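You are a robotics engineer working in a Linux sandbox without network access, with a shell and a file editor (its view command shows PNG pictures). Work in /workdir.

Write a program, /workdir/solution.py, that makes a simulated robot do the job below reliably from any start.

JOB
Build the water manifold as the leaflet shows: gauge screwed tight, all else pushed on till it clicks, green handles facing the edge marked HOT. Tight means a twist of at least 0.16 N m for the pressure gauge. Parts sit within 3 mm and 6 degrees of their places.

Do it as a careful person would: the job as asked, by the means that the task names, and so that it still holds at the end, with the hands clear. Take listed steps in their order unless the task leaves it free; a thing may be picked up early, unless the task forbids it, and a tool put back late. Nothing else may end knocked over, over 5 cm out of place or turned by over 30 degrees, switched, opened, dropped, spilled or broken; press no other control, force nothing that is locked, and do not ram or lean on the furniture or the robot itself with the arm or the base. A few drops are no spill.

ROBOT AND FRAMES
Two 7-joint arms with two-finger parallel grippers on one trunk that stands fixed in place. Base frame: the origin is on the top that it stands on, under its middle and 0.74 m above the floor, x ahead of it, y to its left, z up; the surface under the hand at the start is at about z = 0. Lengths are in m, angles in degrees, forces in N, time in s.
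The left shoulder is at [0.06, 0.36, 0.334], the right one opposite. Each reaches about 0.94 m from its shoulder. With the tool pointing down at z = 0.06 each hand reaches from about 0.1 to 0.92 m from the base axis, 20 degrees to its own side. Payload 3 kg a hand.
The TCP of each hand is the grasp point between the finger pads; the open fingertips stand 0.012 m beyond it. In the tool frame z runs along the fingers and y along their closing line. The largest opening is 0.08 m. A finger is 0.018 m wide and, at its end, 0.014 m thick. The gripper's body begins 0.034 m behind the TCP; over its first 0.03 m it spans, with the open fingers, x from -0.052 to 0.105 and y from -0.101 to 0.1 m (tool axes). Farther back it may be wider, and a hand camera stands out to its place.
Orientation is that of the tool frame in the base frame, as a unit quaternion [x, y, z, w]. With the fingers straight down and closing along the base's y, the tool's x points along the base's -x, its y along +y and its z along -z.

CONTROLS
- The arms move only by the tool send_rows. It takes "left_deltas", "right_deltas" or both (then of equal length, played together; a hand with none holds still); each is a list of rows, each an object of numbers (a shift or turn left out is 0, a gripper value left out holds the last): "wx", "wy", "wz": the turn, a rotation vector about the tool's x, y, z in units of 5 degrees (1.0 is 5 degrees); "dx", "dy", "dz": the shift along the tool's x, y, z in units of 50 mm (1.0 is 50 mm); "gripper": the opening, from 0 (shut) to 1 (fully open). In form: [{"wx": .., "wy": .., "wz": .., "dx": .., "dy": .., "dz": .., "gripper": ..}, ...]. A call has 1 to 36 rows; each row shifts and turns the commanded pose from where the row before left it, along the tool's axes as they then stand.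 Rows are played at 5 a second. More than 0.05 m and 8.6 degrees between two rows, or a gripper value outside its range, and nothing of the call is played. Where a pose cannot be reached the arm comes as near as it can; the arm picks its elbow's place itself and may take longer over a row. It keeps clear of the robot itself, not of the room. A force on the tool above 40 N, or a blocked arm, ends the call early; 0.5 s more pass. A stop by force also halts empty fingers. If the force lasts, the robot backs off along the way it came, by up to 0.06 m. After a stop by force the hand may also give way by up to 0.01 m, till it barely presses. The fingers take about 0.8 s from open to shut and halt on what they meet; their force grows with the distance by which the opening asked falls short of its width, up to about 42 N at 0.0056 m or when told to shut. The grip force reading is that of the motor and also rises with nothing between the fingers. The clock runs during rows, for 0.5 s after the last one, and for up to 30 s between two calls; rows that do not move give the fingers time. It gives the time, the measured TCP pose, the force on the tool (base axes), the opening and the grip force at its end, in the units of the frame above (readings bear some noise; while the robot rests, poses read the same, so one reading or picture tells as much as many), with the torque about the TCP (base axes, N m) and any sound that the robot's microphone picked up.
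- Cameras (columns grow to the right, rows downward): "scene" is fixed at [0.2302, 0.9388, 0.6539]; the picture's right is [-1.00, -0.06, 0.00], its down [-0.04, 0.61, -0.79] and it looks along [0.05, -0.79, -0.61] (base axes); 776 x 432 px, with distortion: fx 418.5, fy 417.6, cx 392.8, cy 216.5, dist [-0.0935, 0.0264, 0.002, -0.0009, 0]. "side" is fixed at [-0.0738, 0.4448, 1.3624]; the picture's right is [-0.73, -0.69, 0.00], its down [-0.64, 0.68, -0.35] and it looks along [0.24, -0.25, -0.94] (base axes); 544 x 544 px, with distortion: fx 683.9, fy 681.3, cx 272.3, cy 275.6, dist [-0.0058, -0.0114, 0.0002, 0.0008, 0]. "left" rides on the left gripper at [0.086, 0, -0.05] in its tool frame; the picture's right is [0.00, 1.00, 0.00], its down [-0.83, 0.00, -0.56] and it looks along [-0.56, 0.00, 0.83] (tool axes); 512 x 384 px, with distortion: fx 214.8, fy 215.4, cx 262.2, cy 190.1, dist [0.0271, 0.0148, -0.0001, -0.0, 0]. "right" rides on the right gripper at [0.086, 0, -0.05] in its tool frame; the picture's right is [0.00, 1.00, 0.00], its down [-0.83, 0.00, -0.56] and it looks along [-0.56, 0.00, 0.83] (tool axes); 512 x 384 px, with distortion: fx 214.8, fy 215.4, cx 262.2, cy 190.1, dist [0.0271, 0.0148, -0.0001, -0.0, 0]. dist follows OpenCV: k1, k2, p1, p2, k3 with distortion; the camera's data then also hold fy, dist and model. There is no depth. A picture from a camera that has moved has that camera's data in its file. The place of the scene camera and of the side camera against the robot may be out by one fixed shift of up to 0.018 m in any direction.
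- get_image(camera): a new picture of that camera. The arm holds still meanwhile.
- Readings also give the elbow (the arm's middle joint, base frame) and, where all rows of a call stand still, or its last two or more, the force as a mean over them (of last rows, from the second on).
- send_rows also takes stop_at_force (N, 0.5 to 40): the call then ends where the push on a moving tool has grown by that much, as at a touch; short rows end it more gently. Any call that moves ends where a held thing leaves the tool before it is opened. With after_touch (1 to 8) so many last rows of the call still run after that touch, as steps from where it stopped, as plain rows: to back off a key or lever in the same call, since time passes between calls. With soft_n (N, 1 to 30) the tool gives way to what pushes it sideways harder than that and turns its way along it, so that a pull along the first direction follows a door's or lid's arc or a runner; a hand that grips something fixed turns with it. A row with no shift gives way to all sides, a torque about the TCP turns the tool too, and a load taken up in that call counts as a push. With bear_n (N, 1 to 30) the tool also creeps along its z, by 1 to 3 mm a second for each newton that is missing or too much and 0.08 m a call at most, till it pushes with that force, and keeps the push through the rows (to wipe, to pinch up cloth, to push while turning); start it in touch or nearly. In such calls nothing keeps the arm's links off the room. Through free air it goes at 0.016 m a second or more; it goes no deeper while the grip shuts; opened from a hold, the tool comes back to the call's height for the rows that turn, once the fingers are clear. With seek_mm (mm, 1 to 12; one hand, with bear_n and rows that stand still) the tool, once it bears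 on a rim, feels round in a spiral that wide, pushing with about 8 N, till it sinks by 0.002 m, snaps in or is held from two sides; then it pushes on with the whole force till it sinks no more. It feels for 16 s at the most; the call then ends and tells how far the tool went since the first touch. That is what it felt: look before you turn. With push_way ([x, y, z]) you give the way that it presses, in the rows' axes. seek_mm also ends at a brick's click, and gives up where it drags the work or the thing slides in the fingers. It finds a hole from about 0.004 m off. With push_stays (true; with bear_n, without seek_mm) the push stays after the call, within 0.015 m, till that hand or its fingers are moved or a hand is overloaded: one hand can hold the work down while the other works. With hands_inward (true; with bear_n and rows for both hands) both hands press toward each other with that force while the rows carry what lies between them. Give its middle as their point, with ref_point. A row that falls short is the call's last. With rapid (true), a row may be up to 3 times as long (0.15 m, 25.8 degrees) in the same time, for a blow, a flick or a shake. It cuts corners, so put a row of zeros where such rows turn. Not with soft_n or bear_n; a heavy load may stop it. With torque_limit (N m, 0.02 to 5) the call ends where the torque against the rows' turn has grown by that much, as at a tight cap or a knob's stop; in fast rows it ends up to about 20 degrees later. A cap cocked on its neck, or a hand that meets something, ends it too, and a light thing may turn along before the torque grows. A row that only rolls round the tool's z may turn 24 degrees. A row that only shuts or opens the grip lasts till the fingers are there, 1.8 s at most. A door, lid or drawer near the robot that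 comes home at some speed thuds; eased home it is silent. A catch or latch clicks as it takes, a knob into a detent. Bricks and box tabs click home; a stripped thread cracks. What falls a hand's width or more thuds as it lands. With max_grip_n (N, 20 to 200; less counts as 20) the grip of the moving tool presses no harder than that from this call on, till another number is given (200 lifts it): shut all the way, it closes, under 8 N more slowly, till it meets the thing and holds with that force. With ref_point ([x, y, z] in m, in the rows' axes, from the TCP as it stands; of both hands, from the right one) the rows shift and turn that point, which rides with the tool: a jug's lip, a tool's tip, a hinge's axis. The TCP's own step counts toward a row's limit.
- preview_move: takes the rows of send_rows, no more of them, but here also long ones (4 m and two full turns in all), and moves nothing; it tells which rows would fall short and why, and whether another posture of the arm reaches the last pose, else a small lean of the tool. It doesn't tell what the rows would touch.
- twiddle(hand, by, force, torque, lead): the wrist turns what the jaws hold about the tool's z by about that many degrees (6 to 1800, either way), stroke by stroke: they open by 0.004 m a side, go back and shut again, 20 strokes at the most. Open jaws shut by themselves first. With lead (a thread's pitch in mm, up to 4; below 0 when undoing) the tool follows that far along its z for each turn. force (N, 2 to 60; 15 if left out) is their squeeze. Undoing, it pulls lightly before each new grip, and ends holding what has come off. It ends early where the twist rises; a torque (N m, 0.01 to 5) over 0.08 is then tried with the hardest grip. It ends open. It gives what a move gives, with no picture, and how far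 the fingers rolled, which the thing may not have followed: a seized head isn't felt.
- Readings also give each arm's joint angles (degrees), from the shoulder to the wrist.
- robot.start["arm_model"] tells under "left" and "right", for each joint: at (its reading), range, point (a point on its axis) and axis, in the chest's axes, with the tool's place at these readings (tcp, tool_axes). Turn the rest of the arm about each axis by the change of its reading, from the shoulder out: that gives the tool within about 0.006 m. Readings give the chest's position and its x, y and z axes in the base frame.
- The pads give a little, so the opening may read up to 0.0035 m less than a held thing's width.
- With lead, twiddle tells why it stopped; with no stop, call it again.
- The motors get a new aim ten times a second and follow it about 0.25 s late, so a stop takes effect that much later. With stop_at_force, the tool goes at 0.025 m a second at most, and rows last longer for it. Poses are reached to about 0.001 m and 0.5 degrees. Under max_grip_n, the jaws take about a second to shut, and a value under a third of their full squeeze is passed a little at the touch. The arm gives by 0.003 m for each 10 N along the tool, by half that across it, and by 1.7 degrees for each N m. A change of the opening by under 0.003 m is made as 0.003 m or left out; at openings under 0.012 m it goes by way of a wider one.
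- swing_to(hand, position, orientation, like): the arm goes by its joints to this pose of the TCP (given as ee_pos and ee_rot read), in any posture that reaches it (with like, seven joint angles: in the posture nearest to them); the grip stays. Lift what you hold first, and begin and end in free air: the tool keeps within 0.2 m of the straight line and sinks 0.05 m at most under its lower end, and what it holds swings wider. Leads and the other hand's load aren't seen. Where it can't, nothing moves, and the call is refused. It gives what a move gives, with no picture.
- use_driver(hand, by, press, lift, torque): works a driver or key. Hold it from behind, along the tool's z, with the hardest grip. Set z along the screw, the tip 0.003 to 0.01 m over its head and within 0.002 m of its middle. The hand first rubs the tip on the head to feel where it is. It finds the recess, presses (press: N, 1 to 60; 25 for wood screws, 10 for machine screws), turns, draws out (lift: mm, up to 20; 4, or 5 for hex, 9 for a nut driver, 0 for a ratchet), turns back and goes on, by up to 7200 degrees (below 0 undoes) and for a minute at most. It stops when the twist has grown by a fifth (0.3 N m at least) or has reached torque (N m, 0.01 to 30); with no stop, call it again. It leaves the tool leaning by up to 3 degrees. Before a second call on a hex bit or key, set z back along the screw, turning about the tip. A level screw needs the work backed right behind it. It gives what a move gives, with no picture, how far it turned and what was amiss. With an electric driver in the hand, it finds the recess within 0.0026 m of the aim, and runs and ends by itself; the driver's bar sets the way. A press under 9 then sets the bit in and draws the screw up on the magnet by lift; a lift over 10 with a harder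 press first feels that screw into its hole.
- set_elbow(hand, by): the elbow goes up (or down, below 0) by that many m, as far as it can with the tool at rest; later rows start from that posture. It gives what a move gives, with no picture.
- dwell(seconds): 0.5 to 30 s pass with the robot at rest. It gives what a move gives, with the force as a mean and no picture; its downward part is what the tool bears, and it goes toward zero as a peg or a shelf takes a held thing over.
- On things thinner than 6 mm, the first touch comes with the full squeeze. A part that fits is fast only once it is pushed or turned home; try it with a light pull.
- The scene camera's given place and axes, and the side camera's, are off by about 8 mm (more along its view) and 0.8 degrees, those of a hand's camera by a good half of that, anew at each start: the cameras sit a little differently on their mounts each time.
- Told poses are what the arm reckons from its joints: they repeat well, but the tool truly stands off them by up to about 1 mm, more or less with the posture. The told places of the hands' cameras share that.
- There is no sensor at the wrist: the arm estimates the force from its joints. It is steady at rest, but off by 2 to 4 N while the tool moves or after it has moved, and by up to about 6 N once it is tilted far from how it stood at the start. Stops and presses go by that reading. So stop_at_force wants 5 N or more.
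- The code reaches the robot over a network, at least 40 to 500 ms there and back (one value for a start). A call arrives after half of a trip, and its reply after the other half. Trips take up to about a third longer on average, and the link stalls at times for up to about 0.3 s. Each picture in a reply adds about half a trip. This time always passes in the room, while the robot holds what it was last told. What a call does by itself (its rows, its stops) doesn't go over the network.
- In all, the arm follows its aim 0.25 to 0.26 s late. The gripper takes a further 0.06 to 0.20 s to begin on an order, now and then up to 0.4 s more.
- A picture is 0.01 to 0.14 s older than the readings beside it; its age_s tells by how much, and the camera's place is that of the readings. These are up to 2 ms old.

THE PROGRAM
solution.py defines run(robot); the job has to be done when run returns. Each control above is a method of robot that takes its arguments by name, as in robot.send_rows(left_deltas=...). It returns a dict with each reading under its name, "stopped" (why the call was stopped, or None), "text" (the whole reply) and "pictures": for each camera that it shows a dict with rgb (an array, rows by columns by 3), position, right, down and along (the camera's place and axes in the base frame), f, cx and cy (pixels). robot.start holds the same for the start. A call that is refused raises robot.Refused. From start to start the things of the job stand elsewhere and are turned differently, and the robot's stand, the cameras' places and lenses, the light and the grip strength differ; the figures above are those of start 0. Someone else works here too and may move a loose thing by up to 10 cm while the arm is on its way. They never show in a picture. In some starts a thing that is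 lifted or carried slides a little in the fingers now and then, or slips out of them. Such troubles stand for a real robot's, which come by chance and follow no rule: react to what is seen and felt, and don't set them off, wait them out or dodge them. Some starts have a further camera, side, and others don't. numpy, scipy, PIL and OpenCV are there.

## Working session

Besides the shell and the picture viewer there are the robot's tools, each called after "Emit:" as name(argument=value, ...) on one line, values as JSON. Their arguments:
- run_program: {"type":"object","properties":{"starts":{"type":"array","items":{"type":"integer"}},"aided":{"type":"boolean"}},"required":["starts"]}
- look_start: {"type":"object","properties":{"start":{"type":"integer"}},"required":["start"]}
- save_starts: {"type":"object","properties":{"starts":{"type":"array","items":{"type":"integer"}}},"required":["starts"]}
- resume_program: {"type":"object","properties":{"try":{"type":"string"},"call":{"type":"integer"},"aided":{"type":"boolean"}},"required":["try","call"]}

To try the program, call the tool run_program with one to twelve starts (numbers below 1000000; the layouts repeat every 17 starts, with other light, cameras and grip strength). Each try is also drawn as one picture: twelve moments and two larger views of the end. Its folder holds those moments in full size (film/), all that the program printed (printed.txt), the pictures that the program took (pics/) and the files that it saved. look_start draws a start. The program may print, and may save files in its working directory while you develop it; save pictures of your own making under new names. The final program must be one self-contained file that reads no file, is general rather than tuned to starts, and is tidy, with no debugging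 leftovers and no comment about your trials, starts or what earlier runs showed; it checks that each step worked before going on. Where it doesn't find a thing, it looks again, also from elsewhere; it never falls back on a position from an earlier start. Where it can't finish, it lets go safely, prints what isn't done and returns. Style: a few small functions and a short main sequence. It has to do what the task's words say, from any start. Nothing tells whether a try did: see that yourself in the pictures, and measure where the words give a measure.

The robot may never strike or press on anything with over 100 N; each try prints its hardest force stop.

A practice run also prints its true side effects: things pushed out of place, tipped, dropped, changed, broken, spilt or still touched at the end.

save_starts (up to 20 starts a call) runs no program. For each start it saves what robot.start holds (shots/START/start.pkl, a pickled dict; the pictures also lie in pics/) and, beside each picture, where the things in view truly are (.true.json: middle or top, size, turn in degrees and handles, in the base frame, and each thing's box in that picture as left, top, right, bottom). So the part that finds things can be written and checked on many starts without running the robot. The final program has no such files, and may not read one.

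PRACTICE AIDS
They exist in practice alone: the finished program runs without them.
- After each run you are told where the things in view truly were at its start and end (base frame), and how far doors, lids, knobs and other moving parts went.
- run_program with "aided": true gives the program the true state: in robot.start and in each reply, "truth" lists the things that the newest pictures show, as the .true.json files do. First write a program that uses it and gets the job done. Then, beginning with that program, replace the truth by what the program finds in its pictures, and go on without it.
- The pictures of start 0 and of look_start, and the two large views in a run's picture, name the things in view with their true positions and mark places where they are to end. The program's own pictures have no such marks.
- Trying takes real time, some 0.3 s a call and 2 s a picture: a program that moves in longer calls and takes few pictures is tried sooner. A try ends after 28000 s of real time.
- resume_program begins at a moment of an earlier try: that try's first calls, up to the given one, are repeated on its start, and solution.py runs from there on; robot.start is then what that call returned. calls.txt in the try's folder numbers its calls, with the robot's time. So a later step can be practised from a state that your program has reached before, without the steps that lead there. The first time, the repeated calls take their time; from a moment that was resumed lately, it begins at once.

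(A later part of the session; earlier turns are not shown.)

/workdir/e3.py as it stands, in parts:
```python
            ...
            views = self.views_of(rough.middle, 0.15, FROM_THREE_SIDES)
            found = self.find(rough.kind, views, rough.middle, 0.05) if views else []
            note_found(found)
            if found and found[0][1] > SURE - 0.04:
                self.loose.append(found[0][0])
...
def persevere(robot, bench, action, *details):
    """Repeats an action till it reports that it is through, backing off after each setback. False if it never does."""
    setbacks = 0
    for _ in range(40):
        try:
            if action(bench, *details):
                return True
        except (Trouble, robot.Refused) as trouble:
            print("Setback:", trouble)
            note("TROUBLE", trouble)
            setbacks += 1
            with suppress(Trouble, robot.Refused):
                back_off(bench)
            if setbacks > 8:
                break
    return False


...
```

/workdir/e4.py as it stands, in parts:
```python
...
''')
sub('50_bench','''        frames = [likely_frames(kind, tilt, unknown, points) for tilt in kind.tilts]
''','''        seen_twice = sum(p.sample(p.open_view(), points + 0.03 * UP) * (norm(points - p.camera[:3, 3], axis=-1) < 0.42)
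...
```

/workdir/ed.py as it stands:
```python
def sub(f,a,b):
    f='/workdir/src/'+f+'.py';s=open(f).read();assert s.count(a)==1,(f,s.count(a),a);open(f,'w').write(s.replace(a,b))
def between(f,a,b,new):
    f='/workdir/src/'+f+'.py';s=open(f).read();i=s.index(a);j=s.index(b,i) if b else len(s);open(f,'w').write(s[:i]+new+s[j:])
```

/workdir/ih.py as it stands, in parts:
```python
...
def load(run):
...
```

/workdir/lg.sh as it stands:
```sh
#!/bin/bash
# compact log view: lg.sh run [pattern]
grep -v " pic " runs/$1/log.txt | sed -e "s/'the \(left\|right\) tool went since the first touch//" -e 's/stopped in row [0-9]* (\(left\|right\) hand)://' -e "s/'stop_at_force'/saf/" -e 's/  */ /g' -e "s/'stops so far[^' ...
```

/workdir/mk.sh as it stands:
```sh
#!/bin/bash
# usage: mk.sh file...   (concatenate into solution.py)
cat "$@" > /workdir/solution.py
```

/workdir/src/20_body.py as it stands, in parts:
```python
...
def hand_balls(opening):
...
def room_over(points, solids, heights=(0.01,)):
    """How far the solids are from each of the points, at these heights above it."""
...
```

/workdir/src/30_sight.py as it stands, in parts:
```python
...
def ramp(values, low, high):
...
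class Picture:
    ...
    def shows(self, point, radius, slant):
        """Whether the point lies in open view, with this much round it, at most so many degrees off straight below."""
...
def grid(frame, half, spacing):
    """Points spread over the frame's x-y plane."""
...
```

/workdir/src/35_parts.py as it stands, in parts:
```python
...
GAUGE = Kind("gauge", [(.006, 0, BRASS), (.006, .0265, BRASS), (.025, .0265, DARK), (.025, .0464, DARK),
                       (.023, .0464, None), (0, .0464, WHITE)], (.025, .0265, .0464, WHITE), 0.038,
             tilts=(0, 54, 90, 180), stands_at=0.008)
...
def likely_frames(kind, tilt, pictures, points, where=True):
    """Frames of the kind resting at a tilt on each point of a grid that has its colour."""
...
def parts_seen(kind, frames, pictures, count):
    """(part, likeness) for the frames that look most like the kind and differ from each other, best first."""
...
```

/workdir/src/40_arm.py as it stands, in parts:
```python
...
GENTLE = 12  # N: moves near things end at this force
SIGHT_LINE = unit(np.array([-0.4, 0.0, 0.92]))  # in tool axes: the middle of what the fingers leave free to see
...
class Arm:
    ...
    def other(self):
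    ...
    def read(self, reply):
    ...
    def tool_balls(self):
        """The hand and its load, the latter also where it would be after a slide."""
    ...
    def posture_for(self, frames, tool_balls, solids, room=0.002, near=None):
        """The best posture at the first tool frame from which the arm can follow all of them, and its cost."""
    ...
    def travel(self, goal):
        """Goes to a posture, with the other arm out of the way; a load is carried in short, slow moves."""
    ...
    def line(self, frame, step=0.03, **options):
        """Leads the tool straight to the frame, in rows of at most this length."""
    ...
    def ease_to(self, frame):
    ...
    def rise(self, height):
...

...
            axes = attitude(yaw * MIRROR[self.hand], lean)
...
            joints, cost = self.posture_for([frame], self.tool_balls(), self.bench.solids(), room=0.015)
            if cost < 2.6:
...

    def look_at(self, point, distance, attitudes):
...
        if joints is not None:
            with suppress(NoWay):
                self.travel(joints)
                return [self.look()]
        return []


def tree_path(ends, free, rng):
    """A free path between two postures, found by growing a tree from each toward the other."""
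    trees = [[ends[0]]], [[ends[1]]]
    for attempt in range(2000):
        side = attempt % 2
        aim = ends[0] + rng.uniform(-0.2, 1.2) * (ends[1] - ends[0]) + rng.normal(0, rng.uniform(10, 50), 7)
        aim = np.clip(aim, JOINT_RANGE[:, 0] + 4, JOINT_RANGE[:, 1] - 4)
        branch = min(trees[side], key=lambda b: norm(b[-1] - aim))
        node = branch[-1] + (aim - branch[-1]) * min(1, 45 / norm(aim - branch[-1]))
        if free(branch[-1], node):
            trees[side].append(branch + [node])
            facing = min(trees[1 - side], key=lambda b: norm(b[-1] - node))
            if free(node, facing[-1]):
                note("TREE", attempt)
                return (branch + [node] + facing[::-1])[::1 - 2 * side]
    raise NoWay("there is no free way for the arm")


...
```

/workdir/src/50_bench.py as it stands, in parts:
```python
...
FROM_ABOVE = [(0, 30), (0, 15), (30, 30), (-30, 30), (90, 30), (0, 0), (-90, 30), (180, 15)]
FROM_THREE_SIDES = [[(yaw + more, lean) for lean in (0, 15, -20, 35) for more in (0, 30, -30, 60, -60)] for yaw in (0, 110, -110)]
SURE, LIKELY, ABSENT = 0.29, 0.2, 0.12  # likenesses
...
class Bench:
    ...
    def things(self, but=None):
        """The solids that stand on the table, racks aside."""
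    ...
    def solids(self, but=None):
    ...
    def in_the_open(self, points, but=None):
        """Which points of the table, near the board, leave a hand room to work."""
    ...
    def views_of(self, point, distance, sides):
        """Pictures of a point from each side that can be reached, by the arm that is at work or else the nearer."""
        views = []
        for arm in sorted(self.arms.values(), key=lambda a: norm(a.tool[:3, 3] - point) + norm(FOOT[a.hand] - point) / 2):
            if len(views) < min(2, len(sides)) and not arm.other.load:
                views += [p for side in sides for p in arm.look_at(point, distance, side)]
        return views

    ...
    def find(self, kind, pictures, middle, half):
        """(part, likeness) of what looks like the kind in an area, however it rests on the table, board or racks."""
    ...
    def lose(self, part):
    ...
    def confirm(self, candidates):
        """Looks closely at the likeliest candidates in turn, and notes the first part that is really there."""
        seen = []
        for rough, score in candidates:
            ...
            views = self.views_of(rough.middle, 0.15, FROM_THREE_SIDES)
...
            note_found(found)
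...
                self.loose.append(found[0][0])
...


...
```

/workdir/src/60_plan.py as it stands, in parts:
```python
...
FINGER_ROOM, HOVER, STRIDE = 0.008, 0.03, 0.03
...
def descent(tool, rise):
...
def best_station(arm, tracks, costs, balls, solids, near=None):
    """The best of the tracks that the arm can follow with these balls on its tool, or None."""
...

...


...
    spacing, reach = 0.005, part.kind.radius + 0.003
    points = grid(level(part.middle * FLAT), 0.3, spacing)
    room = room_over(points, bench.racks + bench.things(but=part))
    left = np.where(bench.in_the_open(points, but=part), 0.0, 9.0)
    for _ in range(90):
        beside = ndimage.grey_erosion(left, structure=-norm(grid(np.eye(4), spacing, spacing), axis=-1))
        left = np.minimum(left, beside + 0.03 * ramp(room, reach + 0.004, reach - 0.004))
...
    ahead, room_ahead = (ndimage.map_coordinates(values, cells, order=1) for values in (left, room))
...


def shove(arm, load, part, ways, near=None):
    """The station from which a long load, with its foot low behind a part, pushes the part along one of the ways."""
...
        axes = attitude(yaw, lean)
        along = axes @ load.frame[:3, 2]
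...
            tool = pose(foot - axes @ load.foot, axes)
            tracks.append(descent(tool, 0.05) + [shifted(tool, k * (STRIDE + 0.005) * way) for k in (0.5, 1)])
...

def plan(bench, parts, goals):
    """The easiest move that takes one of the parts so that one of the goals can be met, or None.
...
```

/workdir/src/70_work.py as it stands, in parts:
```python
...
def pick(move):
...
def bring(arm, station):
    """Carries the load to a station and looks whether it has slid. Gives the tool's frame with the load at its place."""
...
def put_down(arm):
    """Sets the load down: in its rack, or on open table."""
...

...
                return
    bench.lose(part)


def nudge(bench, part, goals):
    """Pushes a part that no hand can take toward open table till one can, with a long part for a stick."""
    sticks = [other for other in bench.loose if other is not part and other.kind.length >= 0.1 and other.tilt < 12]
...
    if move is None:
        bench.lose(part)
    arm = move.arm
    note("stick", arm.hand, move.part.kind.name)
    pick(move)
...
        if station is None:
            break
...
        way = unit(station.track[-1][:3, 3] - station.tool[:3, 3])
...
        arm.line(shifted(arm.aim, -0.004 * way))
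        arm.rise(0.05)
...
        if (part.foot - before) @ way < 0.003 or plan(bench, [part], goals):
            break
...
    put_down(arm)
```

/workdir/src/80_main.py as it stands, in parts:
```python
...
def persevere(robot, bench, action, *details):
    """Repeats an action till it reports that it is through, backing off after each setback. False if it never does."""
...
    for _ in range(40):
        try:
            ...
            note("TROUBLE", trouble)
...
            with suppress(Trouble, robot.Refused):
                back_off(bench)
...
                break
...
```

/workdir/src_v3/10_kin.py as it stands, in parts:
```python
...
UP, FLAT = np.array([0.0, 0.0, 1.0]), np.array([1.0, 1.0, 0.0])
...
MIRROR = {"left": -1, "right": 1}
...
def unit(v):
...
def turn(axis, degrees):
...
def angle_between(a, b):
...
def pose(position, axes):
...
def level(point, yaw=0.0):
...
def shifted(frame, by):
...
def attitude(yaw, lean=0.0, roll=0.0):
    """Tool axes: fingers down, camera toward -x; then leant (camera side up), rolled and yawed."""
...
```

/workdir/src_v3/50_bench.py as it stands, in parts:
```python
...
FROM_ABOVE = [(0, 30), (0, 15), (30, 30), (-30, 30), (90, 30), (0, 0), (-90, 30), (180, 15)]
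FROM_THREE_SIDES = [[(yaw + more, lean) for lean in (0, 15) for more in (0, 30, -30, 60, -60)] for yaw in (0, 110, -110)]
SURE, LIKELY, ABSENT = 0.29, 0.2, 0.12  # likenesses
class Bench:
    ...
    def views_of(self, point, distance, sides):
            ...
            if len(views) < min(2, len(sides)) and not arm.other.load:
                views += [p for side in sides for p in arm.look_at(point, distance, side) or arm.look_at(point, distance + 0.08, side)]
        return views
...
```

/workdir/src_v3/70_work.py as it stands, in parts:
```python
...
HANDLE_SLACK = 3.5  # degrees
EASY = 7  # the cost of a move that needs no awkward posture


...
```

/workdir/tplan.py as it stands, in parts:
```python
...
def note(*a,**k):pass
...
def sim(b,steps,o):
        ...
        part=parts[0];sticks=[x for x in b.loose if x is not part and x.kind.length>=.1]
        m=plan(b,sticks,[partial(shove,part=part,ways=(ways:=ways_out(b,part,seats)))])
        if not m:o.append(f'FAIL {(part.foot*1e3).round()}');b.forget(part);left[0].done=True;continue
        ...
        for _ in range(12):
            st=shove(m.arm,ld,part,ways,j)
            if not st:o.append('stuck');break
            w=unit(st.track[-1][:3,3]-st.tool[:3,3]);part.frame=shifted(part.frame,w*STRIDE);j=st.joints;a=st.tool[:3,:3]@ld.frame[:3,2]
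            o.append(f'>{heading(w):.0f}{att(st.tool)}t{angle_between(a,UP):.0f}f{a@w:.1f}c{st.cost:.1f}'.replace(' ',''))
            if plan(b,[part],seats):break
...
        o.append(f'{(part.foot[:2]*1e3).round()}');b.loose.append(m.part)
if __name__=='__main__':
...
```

```bash
cd /workdir && cat > e5.py <<'EOF'
from ed import *
between('60_plan','def ways_out(','def plan(','''def frees(bench, part, push, goals):
    """Whether a hand could take the part to one of the goals, once it is pushed this far."""
    before, part.frame = part.frame, shifted(part.frame, push)
    move, part.frame = plan(bench, [part], goals), before
    return move is not None


def ways_out(bench, part, goals):
    """(way, what speaks against it) for the pushes that free a part, or else bring it nearer to open table."""
    spacing, reach = 0.005, part.kind.radius + 0.003
    points = grid(level(part.middle * FLAT), 0.3, spacing)
    room = room_over(points, bench.racks + bench.things(but=part))
    left = np.where(bench.in_the_open(points, but=part), 0.0, 9.0)
    for _ in range(90):
        beside = ndimage.grey_erosion(left, structure=-norm(grid(np.eye(4), spacing, spacing), axis=-1))
        left = np.minimum(left, beside + 0.03 * ramp(room, reach + 0.004, reach - 0.004))
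    ways = np.array([turn(UP, yaw)[:, 0] for yaw in range(0, 360, 15)])
    cells = len(points) // 2 + ways.T[:2, :, None] * np.linspace(0, STRIDE, 7) / spacing
    ahead, room_ahead = (ndimage.map_coordinates(values, cells, order=1) for values in (left, room))
    clear = room_ahead.min(1) >= np.minimum(room_ahead[:, 0], reach) - 0.001
    gain = np.minimum((ahead[:, 0] - ahead[:, -1]) / STRIDE, 1)
    freeing = np.array([ok and frees(bench, part, STRIDE * way, goals) for way, ok in zip(ways, clear)])
    against = np.where(freeing, 3 - 3 * ndimage.uniform_filter1d(freeing * 1.0, 3, mode="wrap"), 6 - 3 * gain)
    return [(ways[k], against[k]) for k in np.flatnonzero(freeing | clear & (gain > 0))]


def shove(arm, load, part, ways, near=None):
    """The station from which a long load, with its foot low behind a part, pushes the part along one of the ways."""
    balls, tracks, costs = part.balls(), [], []
    top = (balls @ [0, 0, 1, 1]).max()
    overhang = 0.42 if top < 0.035 else 0.05  # a tall part would tip if it were pushed at its top
    for (way, against), yaw, lean in itertools.product(ways, range(0, 360, 15), range(-60, 65, 15)):
        axes = attitude(yaw, lean)
        along = axes @ load.frame[:3, 2]
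        if along[2] > 0.75 and -0.55 < along @ way < overhang:
            low = 0.004 + load.kind.radius * norm(along[:2])
            meets_at = (top - low) / along[2] if along @ way > 0.05 else 0.005
            behind = ((part.middle - balls[:, :3]) @ way + balls[:, 3]).max() + load.kind.radius + 0.005
            foot = (part.middle - behind * way - meets_at * along) * FLAT + low * UP
            tool = pose(foot - axes @ load.foot, axes)
            tracks.append(descent(tool, 0.05) + [shifted(tool, k * (STRIDE + 0.005) * way) for k in (0.5, 1)])
            costs.append(against + norm(along[:2]) + 0.5 * abs(axes[:, 0] @ way) + 1.0 * (along @ way > 0.05))
    balls = np.vstack([hand_balls(2 * load.kind.body[0]), load.balls()])
    return best_station(arm, tracks, np.array(costs), balls, arm.bench.solids(but=part), near)


''')
between('70_work','def nudge(',None,'''def follow(arm, part, push):
    """Looks where a push has taken a part: from where the hand is, or from elsewhere if the hand hides it."""
    bench, part.frame = arm.bench, shifted(part.frame, push)
    for look in (lambda: [arm.look()], lambda: bench.views_of(part.middle, 0.2, [FROM_ABOVE])):
        pictures = [picture for picture in look() if picture.shows(part.middle, 0.015, 60)]
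        frames = likely_frames(part.kind, round(part.tilt), pictures, grid(level(part.middle * FLAT), STRIDE, 0.002))
        for found, score in parts_seen(part.kind, frames, pictures, 2):
            note("nudged", part.foot, score, frame=found.frame)
            if score > SURE:
                part.frame = found.frame
                return
    bench.lose(part)


def nudge(bench, part, goals):
    """Pushes a part that no hand can take toward open table till one can, with a long part for a stick."""
    sticks = [other for other in bench.loose if other is not part and other.kind.length >= 0.1 and other.tilt < 12]
    ways = ways_out(bench, part, goals)
    move = plan(bench, sticks, [partial(shove, part=part, ways=ways)])
    if move is None:
        bench.lose(part)
    arm = move.arm
    note("stick", arm.hand, move.part.kind.name)
    pick(move)
    for _ in range(8):
        station = shove(arm, arm.load, part, ways, arm.joints)
        if station is None:
            break
        start, before = bring(arm, station), part.foot
        way = unit(station.track[-1][:3, 3] - station.tool[:3, 3])
        arm.ease_to(start)
        arm.line(shifted(start, (STRIDE + 0.005) * way), step=0.003, stop_at_force=GENTLE)
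        arm.line(shifted(arm.aim, -0.004 * way))
        arm.rise(0.05)
        follow(arm, part, STRIDE * way)
        if (part.foot - before) @ way < 0.003 or plan(bench, [part], goals):
            break
        ways = ways_out(bench, part, goals)
    put_down(arm)
''')
sub('70_work','EASY = 7  # the cost of a move that needs no awkward posture\n','')
between('40_arm','    def look_at(','\n\ndef tree_path','''    def viewpoint(self, point, distance, attitudes):
        """A posture for a picture of the point: in the first attitude (yaw, lean) that is easy, else the least hard."""
        options = [(7, None)]
        for farther, (yaw, lean) in itertools.product((0, 0.07, 0.14), attitudes):
            axes = attitude(yaw * MIRROR[self.hand], lean)
            frame = pose(point - axes @ (self.lens_at + (distance + farther) * SIGHT_LINE), axes)
            joints, cost = self.posture_for([frame], self.tool_balls(), self.bench.solids(), room=0.015)
            if cost < 2.6:
                return joints
            options.append((cost + 10 * farther, joints))
        return min(options, key=lambda option: option[0])[1]

    def look_at(self, point, distance, attitudes):
        """A list of one picture of the point, or of none if the arm cannot get there."""
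        joints = self.viewpoint(point, distance, attitudes)
        if joints is not None:
            with suppress(NoWay):
                self.travel(joints)
                return [self.look()]
        return []
''')
sub('50_bench','arm.look_at(point, distance, side) or arm.look_at(point, distance + 0.08, side)]','arm.look_at(point, distance, side)]')
sub('50_bench','for lean in (0, 15) for more','for lean in (0, 15, -20, 35) for more')
sub('50_bench','''            found = self.find(rough.kind, views, rough.middle, 0.05) if views else []
''','''            found = self.find(rough.kind, views, rough.middle, 0.05) if len(views) > 1 else [(rough, score)]
''')
sub('50_bench','if found and found[0][1] > SURE - 0.04:','if found and found[0][1] > SURE - 0.04 * (rough.kind is GAUGE):')
sub('80_main','''    setbacks = 0
    for _ in range(40):''','''    setbacks = []
    for _ in range(40):''')
sub('80_main','            setbacks += 1\n','            setbacks.append(str(trouble))\n')
sub('80_main','if setbacks > 8:','if setbacks.count(str(trouble)) > 3:')
EOF
python e5.py && python - <<'EOF'
s=open('/workdir/tplan.py').read()
s=s.replace("ways=ways_out(b,part))])","ways=(ways:=ways_out(b,part,seats)))])").replace("shove(m.arm,ld,part,ways_out(b,part),j)","shove(m.arm,ld,part,ways,j)")
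s=s.replace("            if plan(b,[part],seats):break\n","            if plan(b,[part],seats):break\n            ways=ways_out(b,part,seats)\n")
s=s.replace("t{angle_between(a,UP):.0f}c","t{angle_between(a,UP):.0f}f{a@w:.1f}c")
open('/workdir/tplan.py','w').write(s)
EOF
cat > short.py <<'EOF'
import sys,re
for l in sys.stdin:
    print(re.sub(r'\b[lr][ch]\d\(-?\d+,-?\d+\)>\(-?\d+,-?\d+\)(?!\[) ?','.',l).strip())
EOF
export OMP_NUM_THREADS=1 OPENBLAS_NUM_THREADS=1; (timeout 570 python tplan.py 2 0 5 7 10 13 > o1.txt 2>&1 & timeout 570 python tplan.py 2 15 16 14 12 > o2.txt 2>&1; wait); cat o1.txt o2.txt | python short.py
```

```text
0 85 ..lh3(120,-15)>(31,-15)[3.1,4.3] STICK r arrestor(20, 15) [167. 455.] >90(-30,45)t30f-0.3c2.7 [167. 485.] lh6(-170,-15)>(2,-15)[4.2,4.1]
5 55 ..lh3(100,-15)>(40,-15)[2.6,4.4] STICK l red stub(30, 30) [166. 399.] >60(0,60)t30f0.3c10.0 >45(-15,60)t30f0.2c9.0 >135(-30,60)t30f-0.5c3.7 [181. 467.] lh6(-100,-15)>(9,-15)[3.9,4.6]
7 73 ..lh6(-80,30)>(-32,30)[4.4,2.2] STICK l red stub(30, 30) [201. 446.] >150(-30,60)t30f-0.5c3.0 [175. 461.] lh3(-170,-15)>(35,-15)[4.2,5.0]
10 92 .lc5(0,15)>(45,15)[0.2,3.1] lh3(110,-15)>(30,-15)[3.0,4.2] STICK l red stub(30, 30) [160. 440.] >75(-15,60)t30f-0.0c5.3 [168. 469.] lh6(-100,-15)>(0,-15)[3.9,4.7]
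13 87 ...STICK r arrestor(20, 30) [160. 459.] >90(-30,60)t30f-0.3c3.6 [160. 489.] lh6(-170,-15)>(-1,-15)[4.0,4.1]
15 65 ...STICK l red stub(30, 30) [170. 349.] >90(-60,60)t30f-0.4c7.5 >75(30,60)t30f0.4c9.5 >105(15,45)t15f-0.0c9.5 >60(-15,60)t30f0.1c6.8 [185. 463.] lh3(-100,-15)>(30,-15)[4.1,5.2]
16 53 ..lh6(120,0)>(-12,0)[3.2,3.4] STICK l red stub(30, 30) [169. 353.] >75(-60,60)t30f-0.4c7.7 >75(30,60)t30f0.4c9.3 >45(0,60)t30f0.4c7.7 >135(0,45)t15f-0.2c5.0 [185. 453.] lh3(-160,-15)>(29,-15)[4.5,5.0]
14 79 ..lh6(100,15)>(-18,15)[3.9,3.0] STICK l arrestor(0, 30) [145. 455.] >15(105,60)t30f-0.0c4.7 [174. 463.] lh3(-100,-15)>(33,-15)[4.0,5.4]
12 78 ..lh6(100,15)>(-18,15)[3.9,3.0] STICK l arrestor(0, 30) [211. 472.] >180(-30,60)t30f-0.4c2.4 [181. 472.] lh3(-100,-15)>(31,-15)[4.2,5.3]
```

```bash
cd /workdir && for r in 0 4 7 9; do ls -l --time-style=full-iso runs/021_start$r | awk '{print $7,$9}' | sed -n 2,9p | cut -c1-8,19-40 | tr '\n' ' '; grep "^cpu" runs/021_start$r/log.txt; done; cat > e6.py <<'EOF'
from ed import *
sub('60_plan','''    against = np.where(freeing, 3 - 3 * ndimage.uniform_filter1d(freeing * 1.0, 3, mode="wrap"), 6 - 3 * gain)
''','''    against = np.where(freeing, 4 - 3 * ndimage.uniform_filter1d(freeing * 1.0, 3, mode="wrap") - gain, 7 - 3 * gain)
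''')
EOF
python e6.py; cat > x4.py <<'EOF'


# dev: stops only
_steps = leaflet_steps
def leaflet_steps():
    s = _steps()
    for k, ps in enumerate(s):
        for p in ps: p.done = k != 1
    return s
EOF
./mk.sh src/[0-9]*.py x4.py
```

```text
00:00:00 calls.txt 20:25:17 film 00:00:00 film.png 20:24:46 log.txt 20:24:36 pics 20:24:46 printed.txt 20:09:26 solution.py 20:24:46 truth.pkl cpu 197
00:00:00 calls.txt 20:20:19 film 00:00:00 film.png 20:19:55 log.txt 20:19:45 pics 20:19:55 printed.txt 20:09:28 solution.py 20:19:55 truth.pkl cpu 75
00:00:00 calls.txt 21:08:11 film 00:00:00 film.png 21:06:52 log.txt 21:05:34 pics 21:06:52 printed.txt 20:09:27 solution.py 21:06:52 truth.pkl cpu 1855
00:00:00 calls.txt 20:20:40 film 00:00:00 film.png 20:20:12 log.txt 20:20:03 pics 20:20:12 printed.txt 20:09:26 solution.py 20:20:12 truth.pkl cpu 78
```

Emit:
run_program(starts=[7,15,5,14], aided=true)

```text
start 7: the program ran to its end; ended at 557 s after 253 calls; force stops 0; side effects: none; picture: runs/022_start7/film.png
truly, at the start (base frame, m): copper hammer arrestor middle [0.235, -0.195, 0.053], turned -98.0 degrees; green-handled valve middle [0.096, 0.025, 0.03], turned -71.0 degrees; red pipe stub middle [0.23, 0.58, 0.05], turned -90.0 degrees; brass end stop middle [0.201, 0.446, 0.015], turned -130.0 degrees; green-handled valve middle [0.109, -0.105, 0.03], turned -117.0 degrees; red pipe stub middle [0.285, 0.53, 0.05], turned -90.0 degrees; green-handled valve middle [0.193, -0.052, 0.03], turned -121.0 degrees; red pipe stub middle [0.34, 0.58, 0.05], turned -90.0 degrees; brass end stop middle [0.26, 0.455, 0.015], turned -63.0 degrees; copper hammer arrestor middle [0.3, -0.195, 0.053], turned -98.0 degrees; green-handled valve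 middle [0.291, -0.058, 0.03], turned -77.0 degrees; blue pipe stub middle [0.23, 0.53, 0.05], turned -90.0 degrees; green-handled valve middle [0.392, -0.058, 0.03], turned -89.0 degrees; blue pipe stub middle [0.285, 0.58, 0.05], turned -90.0 degrees; green-handled valve middle [0.282, -0.12, 0.03], turned -68.0 degrees; blue pipe stub middle [0.34, 0.53, 0.05], turned -90.0 degrees
truly, at the end (base frame, m): copper hammer arrestor middle [0.235, -0.195, 0.053], turned -98.0 degrees; green-handled valve middle [0.096, 0.025, 0.03], turned -71.0 degrees; red pipe stub middle [0.23, 0.58, 0.05], turned -90.0 degrees; brass end stop middle [0.267, 0.045, 0.075], turned -54.0 degrees; green-handled valve middle [0.109, -0.105, 0.03], turned -117.0 degrees; red pipe stub middle [0.285, 0.53, 0.05], turned -90.0 degrees; green-handled valve middle [0.193, -0.052, 0.03], turned -121.0 degrees; red pipe stub middle [0.34, 0.58, 0.05], turned -90.0 degrees; brass end stop middle [0.267, 0.219, 0.075], turned 41.0 degrees; copper hammer arrestor middle [0.3, -0.196, 0.053], turned -99.0 degrees; green-handled valve middle [0.291, -0.058, 0.03], turned -77.0 degrees; blue pipe stub middle [0.23, 0.53, 0.05], turned -90.0 degrees; green-handled valve middle [0.392, -0.058, 0.03], turned -89.0 degrees; blue pipe stub middle [0.285, 0.58, 0.05], turned -90.0 degrees; green-handled valve middle [0.282, -0.12, 0.03], turned -68.0 degrees; blue pipe stub middle [0.34, 0.53, 0.05], turned -90.0 degrees
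Setback: the end stop is not where it was
Setback: the end stop slipped out of the left hand
Not done: nothing

start 15: the program ran to its end; ended at 420 s after 235 calls; force stops 0; side effects: none; picture: runs/022_start15/film.png
truly, at the start (base frame, m): copper hammer arrestor middle [0.235, -0.195, 0.053], turned -98.0 degrees; green-handled valve middle [0.164, 0.002, 0.03], turned -85.0 degrees; red pipe stub middle [0.23, 0.58, 0.05], turned -90.0 degrees; brass end stop middle [0.17, 0.349, 0.015], turned -100.0 degrees; green-handled valve middle [0.223, -0.103, 0.03], turned -98.0 degrees; red pipe stub middle [0.285, 0.53, 0.05], turned -90.0 degrees; green-handled valve middle [0.265, -0.049, 0.03], turned -78.0 degrees; red pipe stub middle [0.34, 0.58, 0.05], turned -90.0 degrees; brass end stop middle [0.416, 0.477, 0.015], turned -66.0 degrees; copper hammer arrestor middle [0.3, -0.195, 0.053], turned -98.0 degrees; green-handled valve middle [0.172, -0.052, 0.03], turned -79.0 degrees; blue pipe stub middle [0.23, 0.53, 0.05], turned -90.0 degrees; green-handled valve middle [0.326, -0.072, 0.03], turned -95.0 degrees; blue pipe stub middle [0.285, 0.58, 0.05], turned -90.0 degrees; green-handled valve middle [0.369, -0.122, 0.03], turned -102.0 degrees; blue pipe stub middle [0.34, 0.53, 0.05], turned -90.0 degrees
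truly, at the end (base frame, m): copper hammer arrestor middle [0.235, -0.195, 0.053], turned -98.0 degrees; green-handled valve middle [0.164, 0.002, 0.03], turned -85.0 degrees; red pipe stub middle [0.23, 0.58, 0.05], turned -90.0 degrees; brass end stop middle [0.267, 0.219, 0.075], turned 100.0 degrees; green-handled valve middle [0.223, -0.103, 0.03], turned -98.0 degrees; red pipe stub middle [0.285, 0.53, 0.05], turned -90.0 degrees; green-handled valve middle [0.265, -0.049, 0.03], turned -78.0 degrees; red pipe stub middle [0.34, 0.581, 0.05], turned -62.0 degrees; brass end stop middle [0.363, 0.103, 0.075], turned -96.0 degrees; copper hammer arrestor middle [0.3, -0.195, 0.053], turned -98.0 degrees; green-handled valve middle [0.172, -0.052, 0.03], turned -79.0 degrees; blue pipe stub middle [0.23, 0.53, 0.05], turned -90.0 degrees; green-handled valve middle [0.326, -0.072, 0.03], turned -95.0 degrees; blue pipe stub middle [0.285, 0.58, 0.05], turned -90.0 degrees; green-handled valve middle [0.369, -0.122, 0.03], turned -102.0 degrees; blue pipe stub middle [0.339, 0.529, 0.05], turned -101.0 degrees
Not done: nothing

start 5: the program ran to its end; ended at 655 s after 311 calls; force stops 0; side effects: none; picture: runs/022_start5/film.png
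truly, at the start (base frame, m): copper hammer arrestor middle [0.235, -0.195, 0.053], turned -98.0 degrees; green-handled valve middle [0.113, -0.026, 0.03], turned -91.0 degrees; red pipe stub middle [0.23, 0.58, 0.05], turned -90.0 degrees; brass end stop middle [0.166, 0.399, 0.015], turned -109.0 degrees; green-handled valve middle [0.152, -0.094, 0.03], turned -103.0 degrees; red pipe stub middle [0.285, 0.53, 0.05], turned -90.0 degrees; green-handled valve middle [0.272, -0.063, 0.03], turned -81.0 degrees; red pipe stub middle [0.34, 0.58, 0.05], turned -90.0 degrees; brass end stop middle [0.295, 0.461, 0.015], turned -45.0 degrees; copper hammer arrestor middle [0.3, -0.195, 0.053], turned -98.0 degrees; green-handled valve middle [0.269, -0.131, 0.03], turned -95.0 degrees; blue pipe stub middle [0.23, 0.53, 0.05], turned -90.0 degrees; green-handled valve middle [0.383, -0.062, 0.03], turned -102.0 degrees; blue pipe stub middle [0.285, 0.58, 0.05], turned -90.0 degrees; green-handled valve middle [0.444, -0.121, 0.03], turned -94.0 degrees; blue pipe stub middle [0.34, 0.53, 0.05], turned -90.0 degrees
truly, at the end (base frame, m): copper hammer arrestor middle [0.235, -0.195, 0.053], turned -98.0 degrees; green-handled valve middle [0.113, -0.026, 0.03], turned -91.0 degrees; red pipe stub middle [0.23, 0.58, 0.05], turned -90.0 degrees; brass end stop middle [0.267, 0.219, 0.075], turned 99.0 degrees; green-handled valve middle [0.152, -0.094, 0.03], turned -103.0 degrees; red pipe stub middle [0.28, 0.525, 0.05], turned -84.0 degrees; green-handled valve middle [0.272, -0.063, 0.03], turned -81.0 degrees; red pipe stub middle [0.298, 0.569, 0.03], turned -63.0 degrees; brass end stop middle [0.267, 0.045, 0.075], turned -159.0 degrees; copper hammer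 arrestor middle [0.3, -0.194, 0.053], turned -99.0 degrees; green-handled valve middle [0.269, -0.131, 0.03], turned -95.0 degrees; blue pipe stub middle [0.23, 0.53, 0.05], turned -90.0 degrees; green-handled valve middle [0.383, -0.062, 0.03], turned -102.0 degrees; blue pipe stub middle [0.284, 0.581, 0.05], turned -92.0 degrees; green-handled valve middle [0.444, -0.121, 0.03], turned -94.0 degrees; blue pipe stub middle [0.34, 0.53, 0.05], turned -90.0 degrees
Setback: the end stop is not where it was
Not done: nothing

start 14: the program ran to its end; ended at 1032 s after 506 calls; force stops 0; side effects: none; picture: runs/022_start14/film.png
truly, at the start (base frame, m): copper hammer arrestor middle [0.235, -0.195, 0.053], turned -98.0 degrees; green-handled valve middle [0.126, -0.035, 0.03], turned -72.0 degrees; red pipe stub middle [0.23, 0.58, 0.05], turned -90.0 degrees; brass end stop middle [0.145, 0.455, 0.015], turned -58.0 degrees; green-handled valve middle [0.191, -0.073, 0.03], turned -99.0 degrees; red pipe stub middle [0.285, 0.53, 0.05], turned -90.0 degrees; green-handled valve middle [0.291, -0.062, 0.03], turned -83.0 degrees; red pipe stub middle [0.34, 0.58, 0.05], turned -90.0 degrees; brass end stop middle [0.265, 0.451, 0.015], turned -77.0 degrees; copper hammer arrestor middle [0.3, -0.195, 0.053], turned -98.0 degrees; green-handled valve middle [0.282, -0.125, 0.03], turned -105.0 degrees; blue pipe stub middle [0.23, 0.53, 0.05], turned -90.0 degrees; green-handled valve middle [0.429, -0.086, 0.03], turned -122.0 degrees; blue pipe stub middle [0.285, 0.58, 0.05], turned -90.0 degrees; green-handled valve middle [0.45, -0.028, 0.03], turned -63.0 degrees; blue pipe stub middle [0.34, 0.53, 0.05], turned -90.0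 degrees
truly, at the end (base frame, m): copper hammer arrestor middle [0.236, -0.194, 0.053], turned -99.0 degrees; green-handled valve middle [0.126, -0.035, 0.03], turned -72.0 degrees; red pipe stub middle [0.23, 0.58, 0.05], turned -90.0 degrees; brass end stop middle [0.267, 0.219, 0.075], turned 91.0 degrees; green-handled valve middle [0.191, -0.073, 0.03], turned -99.0 degrees; red pipe stub middle [0.285, 0.53, 0.05], turned -90.0 degrees; green-handled valve middle [0.291, -0.062, 0.03], turned -83.0 degrees; red pipe stub middle [0.34, 0.58, 0.05], turned -109.0 degrees; brass end stop middle [0.267, 0.045, 0.075], turned 163.0 degrees; copper hammer arrestor middle [0.072, 0.538, 0.013], turned -68.0 degrees; green-handled valve middle [0.282, -0.125, 0.03], turned -105.0 degrees; blue pipe stub middle [0.23, 0.53, 0.05], turned -90.0 degrees; green-handled valve middle [0.429, -0.086, 0.03], turned -122.0 degrees; blue pipe stub middle [0.285, 0.58, 0.05], turned -90.0 degrees; green-handled valve middle [0.45, -0.028, 0.03], turned -63.0 degrees; blue pipe stub middle [0.34, 0.53, 0.05], turned -90.0 degrees
Setback: the robot refuses the left arm's way
Setback: the robot refuses the left arm's way
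Setback: the arrestor does not go into its rack
Setback: the arrestor slipped out of the left hand
Setback: the robot refuses the left arm's way
Not done: nothing
```

```bash
cd /workdir; for r in 7 5 14; do echo == $r; ./lg.sh 022_start$r "^##|REFUSED" 210 | grep -v "pushed True\|## handle\|rough\|odd\|TREE\|OFF\|frames\|stock" | awk '/## found/{n++; if(n>1)next} !/## found/{n=0} {print}' | head -$((r==14?60:30)); done
```

```text
== 7
## hover end stop 0.314 [0.414 0.47 0. ] | est [412.8 470.6 0. ] 90.0
## fit left end stop on cold port 5
## slide end stop 0.0 0.422 0.422
## load end stop 
## hover end stop 0.0 [0.26 0.455 0. ] | est [259. 455.9 0. ] 90.0 true end stop [310. 445. 15.] -64.0 0
## TROUBLE the end stop is not where it was
## found end stop 0.416 mid [309.1 445.4 13. ] axis [0. 0. 1.] x [1. 0. 0.]
## hover end stop 0.347 [0.309 0.445 0. ] | est [309.7 445.5 0. ] 90.0 true end stop [310. 445. 15.] -64.0 0
## fit right end stop on hot port 3
## slide end stop -1.0 0.357 0.337
## load end stop TRUE [0.4 0.6 0.1] tilt 0
## pushed False [-0.247 0.024 16.2 ]
## stick right arrestor
## hover arrestor 0.428 [ 0.301 -0.194 0. ] | est [ 299.9 -194.6 0. ] 90.0 true arrestor [ 300. -195. 53.] -98.0 0
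## slide arrestor 0.5 0.435 0.434
## load arrestor TRUE [ 0. -0.9 -0.6] tilt 30
## nudged [0.18 0.468 0. ] 0.495 | est [179.5 467.2 0. ] 90.0 true end stop [179. 466. 15.] -116.0 0
## put down [ 0.301 -0.194 0. ] 0.077
## slide arrestor -0.5 0.51 0.509
## load arrestor TRUE [-0.3 -0.4 -0.1] tilt 0
## hover end stop 0.416 [0.179 0.467 0. ] | est [178.6 467.9 0. ] 90.0 true end stop [179. 466. 15.] -116.0 0
## fit left end stop on hot port 6
## TROUBLE the end stop slipped out of the left hand
## found end stop 0.341 mid [517.1 547.2 12.8] axis [-0.14 0.99 -0.06] x [ 0.01 -0.06 -1. ]
## hover end stop 0.376 [0.519 0.534 0.014] | est [519.5 534.2 13.5] 9.6 true end stop [517. 549. 14.] 8.0 90
## fit left end stop on hot port 6
## slide end stop 1.5 0.501 0.268
## load end stop TRUE [ 0.2 -0.7 -0.8] tilt 4
== 5
## hover end stop 0.345 [0.472 0.432 0. ] | est [471.8 432. 0. ] 90.0
## fit left end stop on cold port 5
## slide end stop 0.0 0.45 0.45
## load end stop 
## hover end stop 0.0 [0.295 0.461 0. ] | est [294.5 461.5 0. ] 90.0
## TROUBLE the end stop is not where it was
## found end stop 0.482 mid [384.6 428.5 13. ] axis [0. 0. 1.] x [1. 0. 0.]
## hover end stop 0.456 [0.385 0.429 0. ] | est [385. 427.5 0. ] 90.0 true end stop [384. 428. 15.] -39.0 0
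## fit left end stop on hot port 6
## slide end stop 1.0 0.305 0.285
## load end stop TRUE [0.4 0.6 0.3] tilt 0
## stick left red stub
## hover red stub 0.339 [0.341 0.58 0. ] | est [340.1 579. 0. ] 90.0 true ipe stub [340. 580. 50.] -90.0 0
## slide red stub 15.0 0.288 0.12
## load red stub SLID TRUE [ 7.4 0.5 -3. ] tilt 17
## nudged [0.181 0.425 0. ] 0.467 | est [169.5 425.5 0. ] 90.0 true end stop [169. 426. 15.] -80.0 0
## slide red stub 4.5 0.273 0.244
## load red stub SLID TRUE [ 8.6 -2.1 11.6] tilt 15
## nudged [0.177 0.454 0. ] 0.437 | est [167.2 428. 0. ] 90.0 true end stop [168. 428. 15.] -75.0 0
## put down [0.341 0.58 0. ] 0.03
198 swing_to REFUSED it found no way there; nothing moved
## REF left [29.0, -6.0, -60.0, 142.0, 4.0, 98.0, -17.0] [57.0, 11.0, -95.0, 136.0, 9.0, 98.0, -17.0]
## slide red stub -0.5 0.267 0.265
## load red stub TRUE [-1.3 0.3 18.8] tilt 15
## stick left arrestor
## hover arrestor 0.42 [ 0.301 -0.195 0. ] | est [ 298.6 -195.2 0. ] 90.0 true arrestor [ 300. -195. 53.] -98.0 0
## slide arrestor 6.5 0.252 0.223
## load arrestor SLID TRUE [ 3.9 -0.8 -1.6] tilt 24
## nudged [0.175 0.457 0. ] 0.502 | est [167.3 454. 0. ] 90.0 true end stop [167. 454. 15.] -56.0 0
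## slide arrestor -1.5 0.294 0.291
== 14
## hover end stop 0.329 [0.475 0.451 0. ] | est [475.1 452. 0. ] 90.0
## fit left end stop on cold port 5
## slide end stop 0.0 0.416 0.407
## load end stop 
## hover end stop 0.408 [0.264 0.451 0. ] | est [265. 451.4 0. ] 90.0 true end stop [265. 451. 15.] -77.0 0
## fit left end stop on hot port 6
84 swing_to REFUSED it found no way there; nothing moved
## REF left [-28.0, 6.0, 32.0, 133.0, -116.0, -4.0, -132.0] [-33.0, 7.0, 47.0, 134.0, -96.0, 4.0, -96.0]
## slide end stop 0.5 0.454 0.445
## load end stop TRUE [ 0.7 -1.1 -0.2] tilt 0
## stick left arrestor
## hover arrestor 0.417 [ 0.3 -0.193 0. ] | est [ 299.6 -194.9 0. ] 90.0 true arrestor [ 300. -195. 53.] -98.0 0
127 swing_to REFUSED it found no way there; nothing moved
## REF left [12.0, 66.0, -82.0, 152.0, 52.0, 128.0, -39.0] [14.0, 75.0, -82.0, 159.0, 52.0, 120.0, -45.0]
129 swing_to REFUSED it found no way there; nothing moved
## REF left [13.0, 66.0, -83.0, 156.0, 51.0, 121.0, -39.0] [14.0, 75.0, -82.0, 159.0, 52.0, 120.0, -45.0]
131 swing_to REFUSED it found no way there; nothing moved
## REF left [13.0, 68.0, -83.0, 158.0, 51.0, 118.0, -41.0] [14.0, 75.0, -82.0, 159.0, 52.0, 120.0, -45.0]
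132 swing_to REFUSED it found no way there; nothing moved
## REF left [13.0, 68.0, -83.0, 158.0, 51.0, 118.0, -41.0] [14.0, 75.0, -82.0, 159.0, 52.0, 120.0, -45.0]
134 swing_to REFUSED it found no way there; nothing moved
## REF left [13.0, 68.0, -83.0, 159.0, 51.0, 116.0, -41.0] [14.0, 75.0, -82.0, 159.0, 52.0, 120.0, -45.0]
135 swing_to REFUSED it found no way there; nothing moved
## REF left [13.0, 68.0, -83.0, 159.0, 51.0, 116.0, -41.0] [13.0, 72.0, -83.0, 159.0, 51.0, 118.0, -43.0]
136 swing_to REFUSED it found no way there; nothing moved
## REF left [13.0, 68.0, -83.0, 159.0, 51.0, 116.0, -41.0] [14.0, 75.0, -82.0, 159.0, 52.0, 120.0, -45.0]
137 swing_to REFUSED it found no way there; nothing moved
## REF left [13.0, 68.0, -83.0, 159.0, 51.0, 116.0, -41.0] [13.0, 72.0, -83.0, 159.0, 51.0, 118.0, -43.0]
139 swing_to REFUSED it found no way there; nothing moved
## REF left [13.0, 66.0, -83.0, 160.0, 50.0, 115.0, -40.0] [13.0, 72.0, -83.0, 159.0, 51.0, 118.0, -43.0]
140 swing_to REFUSED it found no way there; nothing moved
## REF left [13.0, 66.0, -83.0, 160.0, 50.0, 115.0, -40.0] [14.0, 75.0, -82.0, 159.0, 52.0, 120.0, -45.0]
141 swing_to REFUSED it found no way there; nothing moved
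## REF left [13.0, 66.0, -83.0, 160.0, 50.0, 115.0, -40.0] [13.0, 71.0, -83.0, 160.0, 51.0, 117.0, -43.0]
142 swing_to REFUSED it found no way there; nothing moved
## REF left [13.0, 66.0, -83.0, 160.0, 50.0, 115.0, -40.0] [13.0, 69.0, -83.0, 160.0, 51.0, 116.0, -42.0]
## TROUBLE the robot refuses the left arm's way
## put down [ 0.3 -0.193 0. ] 0.081
## slide arrestor 0.0 0.505 0.505
## load arrestor TRUE [ 0.2 0. -0.1] tilt 0
## stick left arrestor
## hover arrestor 0.434 [ 0.3 -0.193 0. ] | est [ 299.7 -194.8 0. ] 90.1 true arrestor [ 300. -195. 53.] -99.0 0
186 swing_to REFUSED it found no way there; nothing moved
## REF left [23.0, 39.0, -89.0, 157.0, 36.0, 98.0, -24.0] [12.0, 54.0, -86.0, 162.0, 46.0, 104.0, -33.0]
188 swing_to REFUSED it found no way there; nothing moved
## REF left [18.0, 44.0, -88.0, 159.0, 40.0, 100.0, -27.0] [12.0, 54.0, -86.0, 162.0, 46.0, 104.0, -33.0]
190 swing_to REFUSED it found no way there; nothing moved
## REF left [15.0, 47.0, -87.0, 161.0, 42.0, 101.0, -29.0] [12.0, 54.0, -86.0, 162.0, 46.0, 104.0, -33.0]
191 swing_to REFUSED it found no way there; nothing moved
## REF left [15.0, 47.0, -87.0, 161.0, 42.0, 101.0, -29.0] [12.0, 54.0, -86.0, 162.0, 46.0, 104.0, -33.0]
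192 swing_to REFUSED it found no way there; nothing moved
## REF left [15.0, 47.0, -87.0, 161.0, 42.0, 101.0, -29.0] [13.0, 50.0, -86.0, 161.0, 44.0, 103.0, -31.0]
194 swing_to REFUSED it found no way there; nothing moved
## REF left [14.0, 47.0, -87.0, 161.0, 42.0, 100.0, -29.0] [13.0, 50.0, -86.0, 161.0, 44.0, 103.0, -31.0]
195 swing_to REFUSED it found no way there; nothing moved
## REF left [14.0, 47.0, -87.0, 161.0, 42.0, 100.0, -29.0] [12.0, 54.0, -86.0, 162.0, 46.0, 104.0, -33.0]
196 swing_to REFUSED it found no way there; nothing moved
## REF left [14.0, 47.0, -87.0, 161.0, 42.0, 100.0, -29.0] [13.0, 50.0, -86.0, 161.0, 44.0, 102.0, -31.0]
198 swing_to REFUSED it found no way there; nothing moved
## REF left [13.0, 47.0, -87.0, 161.0, 42.0, 100.0, -29.0] [13.0, 50.0, -86.0, 161.0, 44.0, 102.0, -31.0]
```

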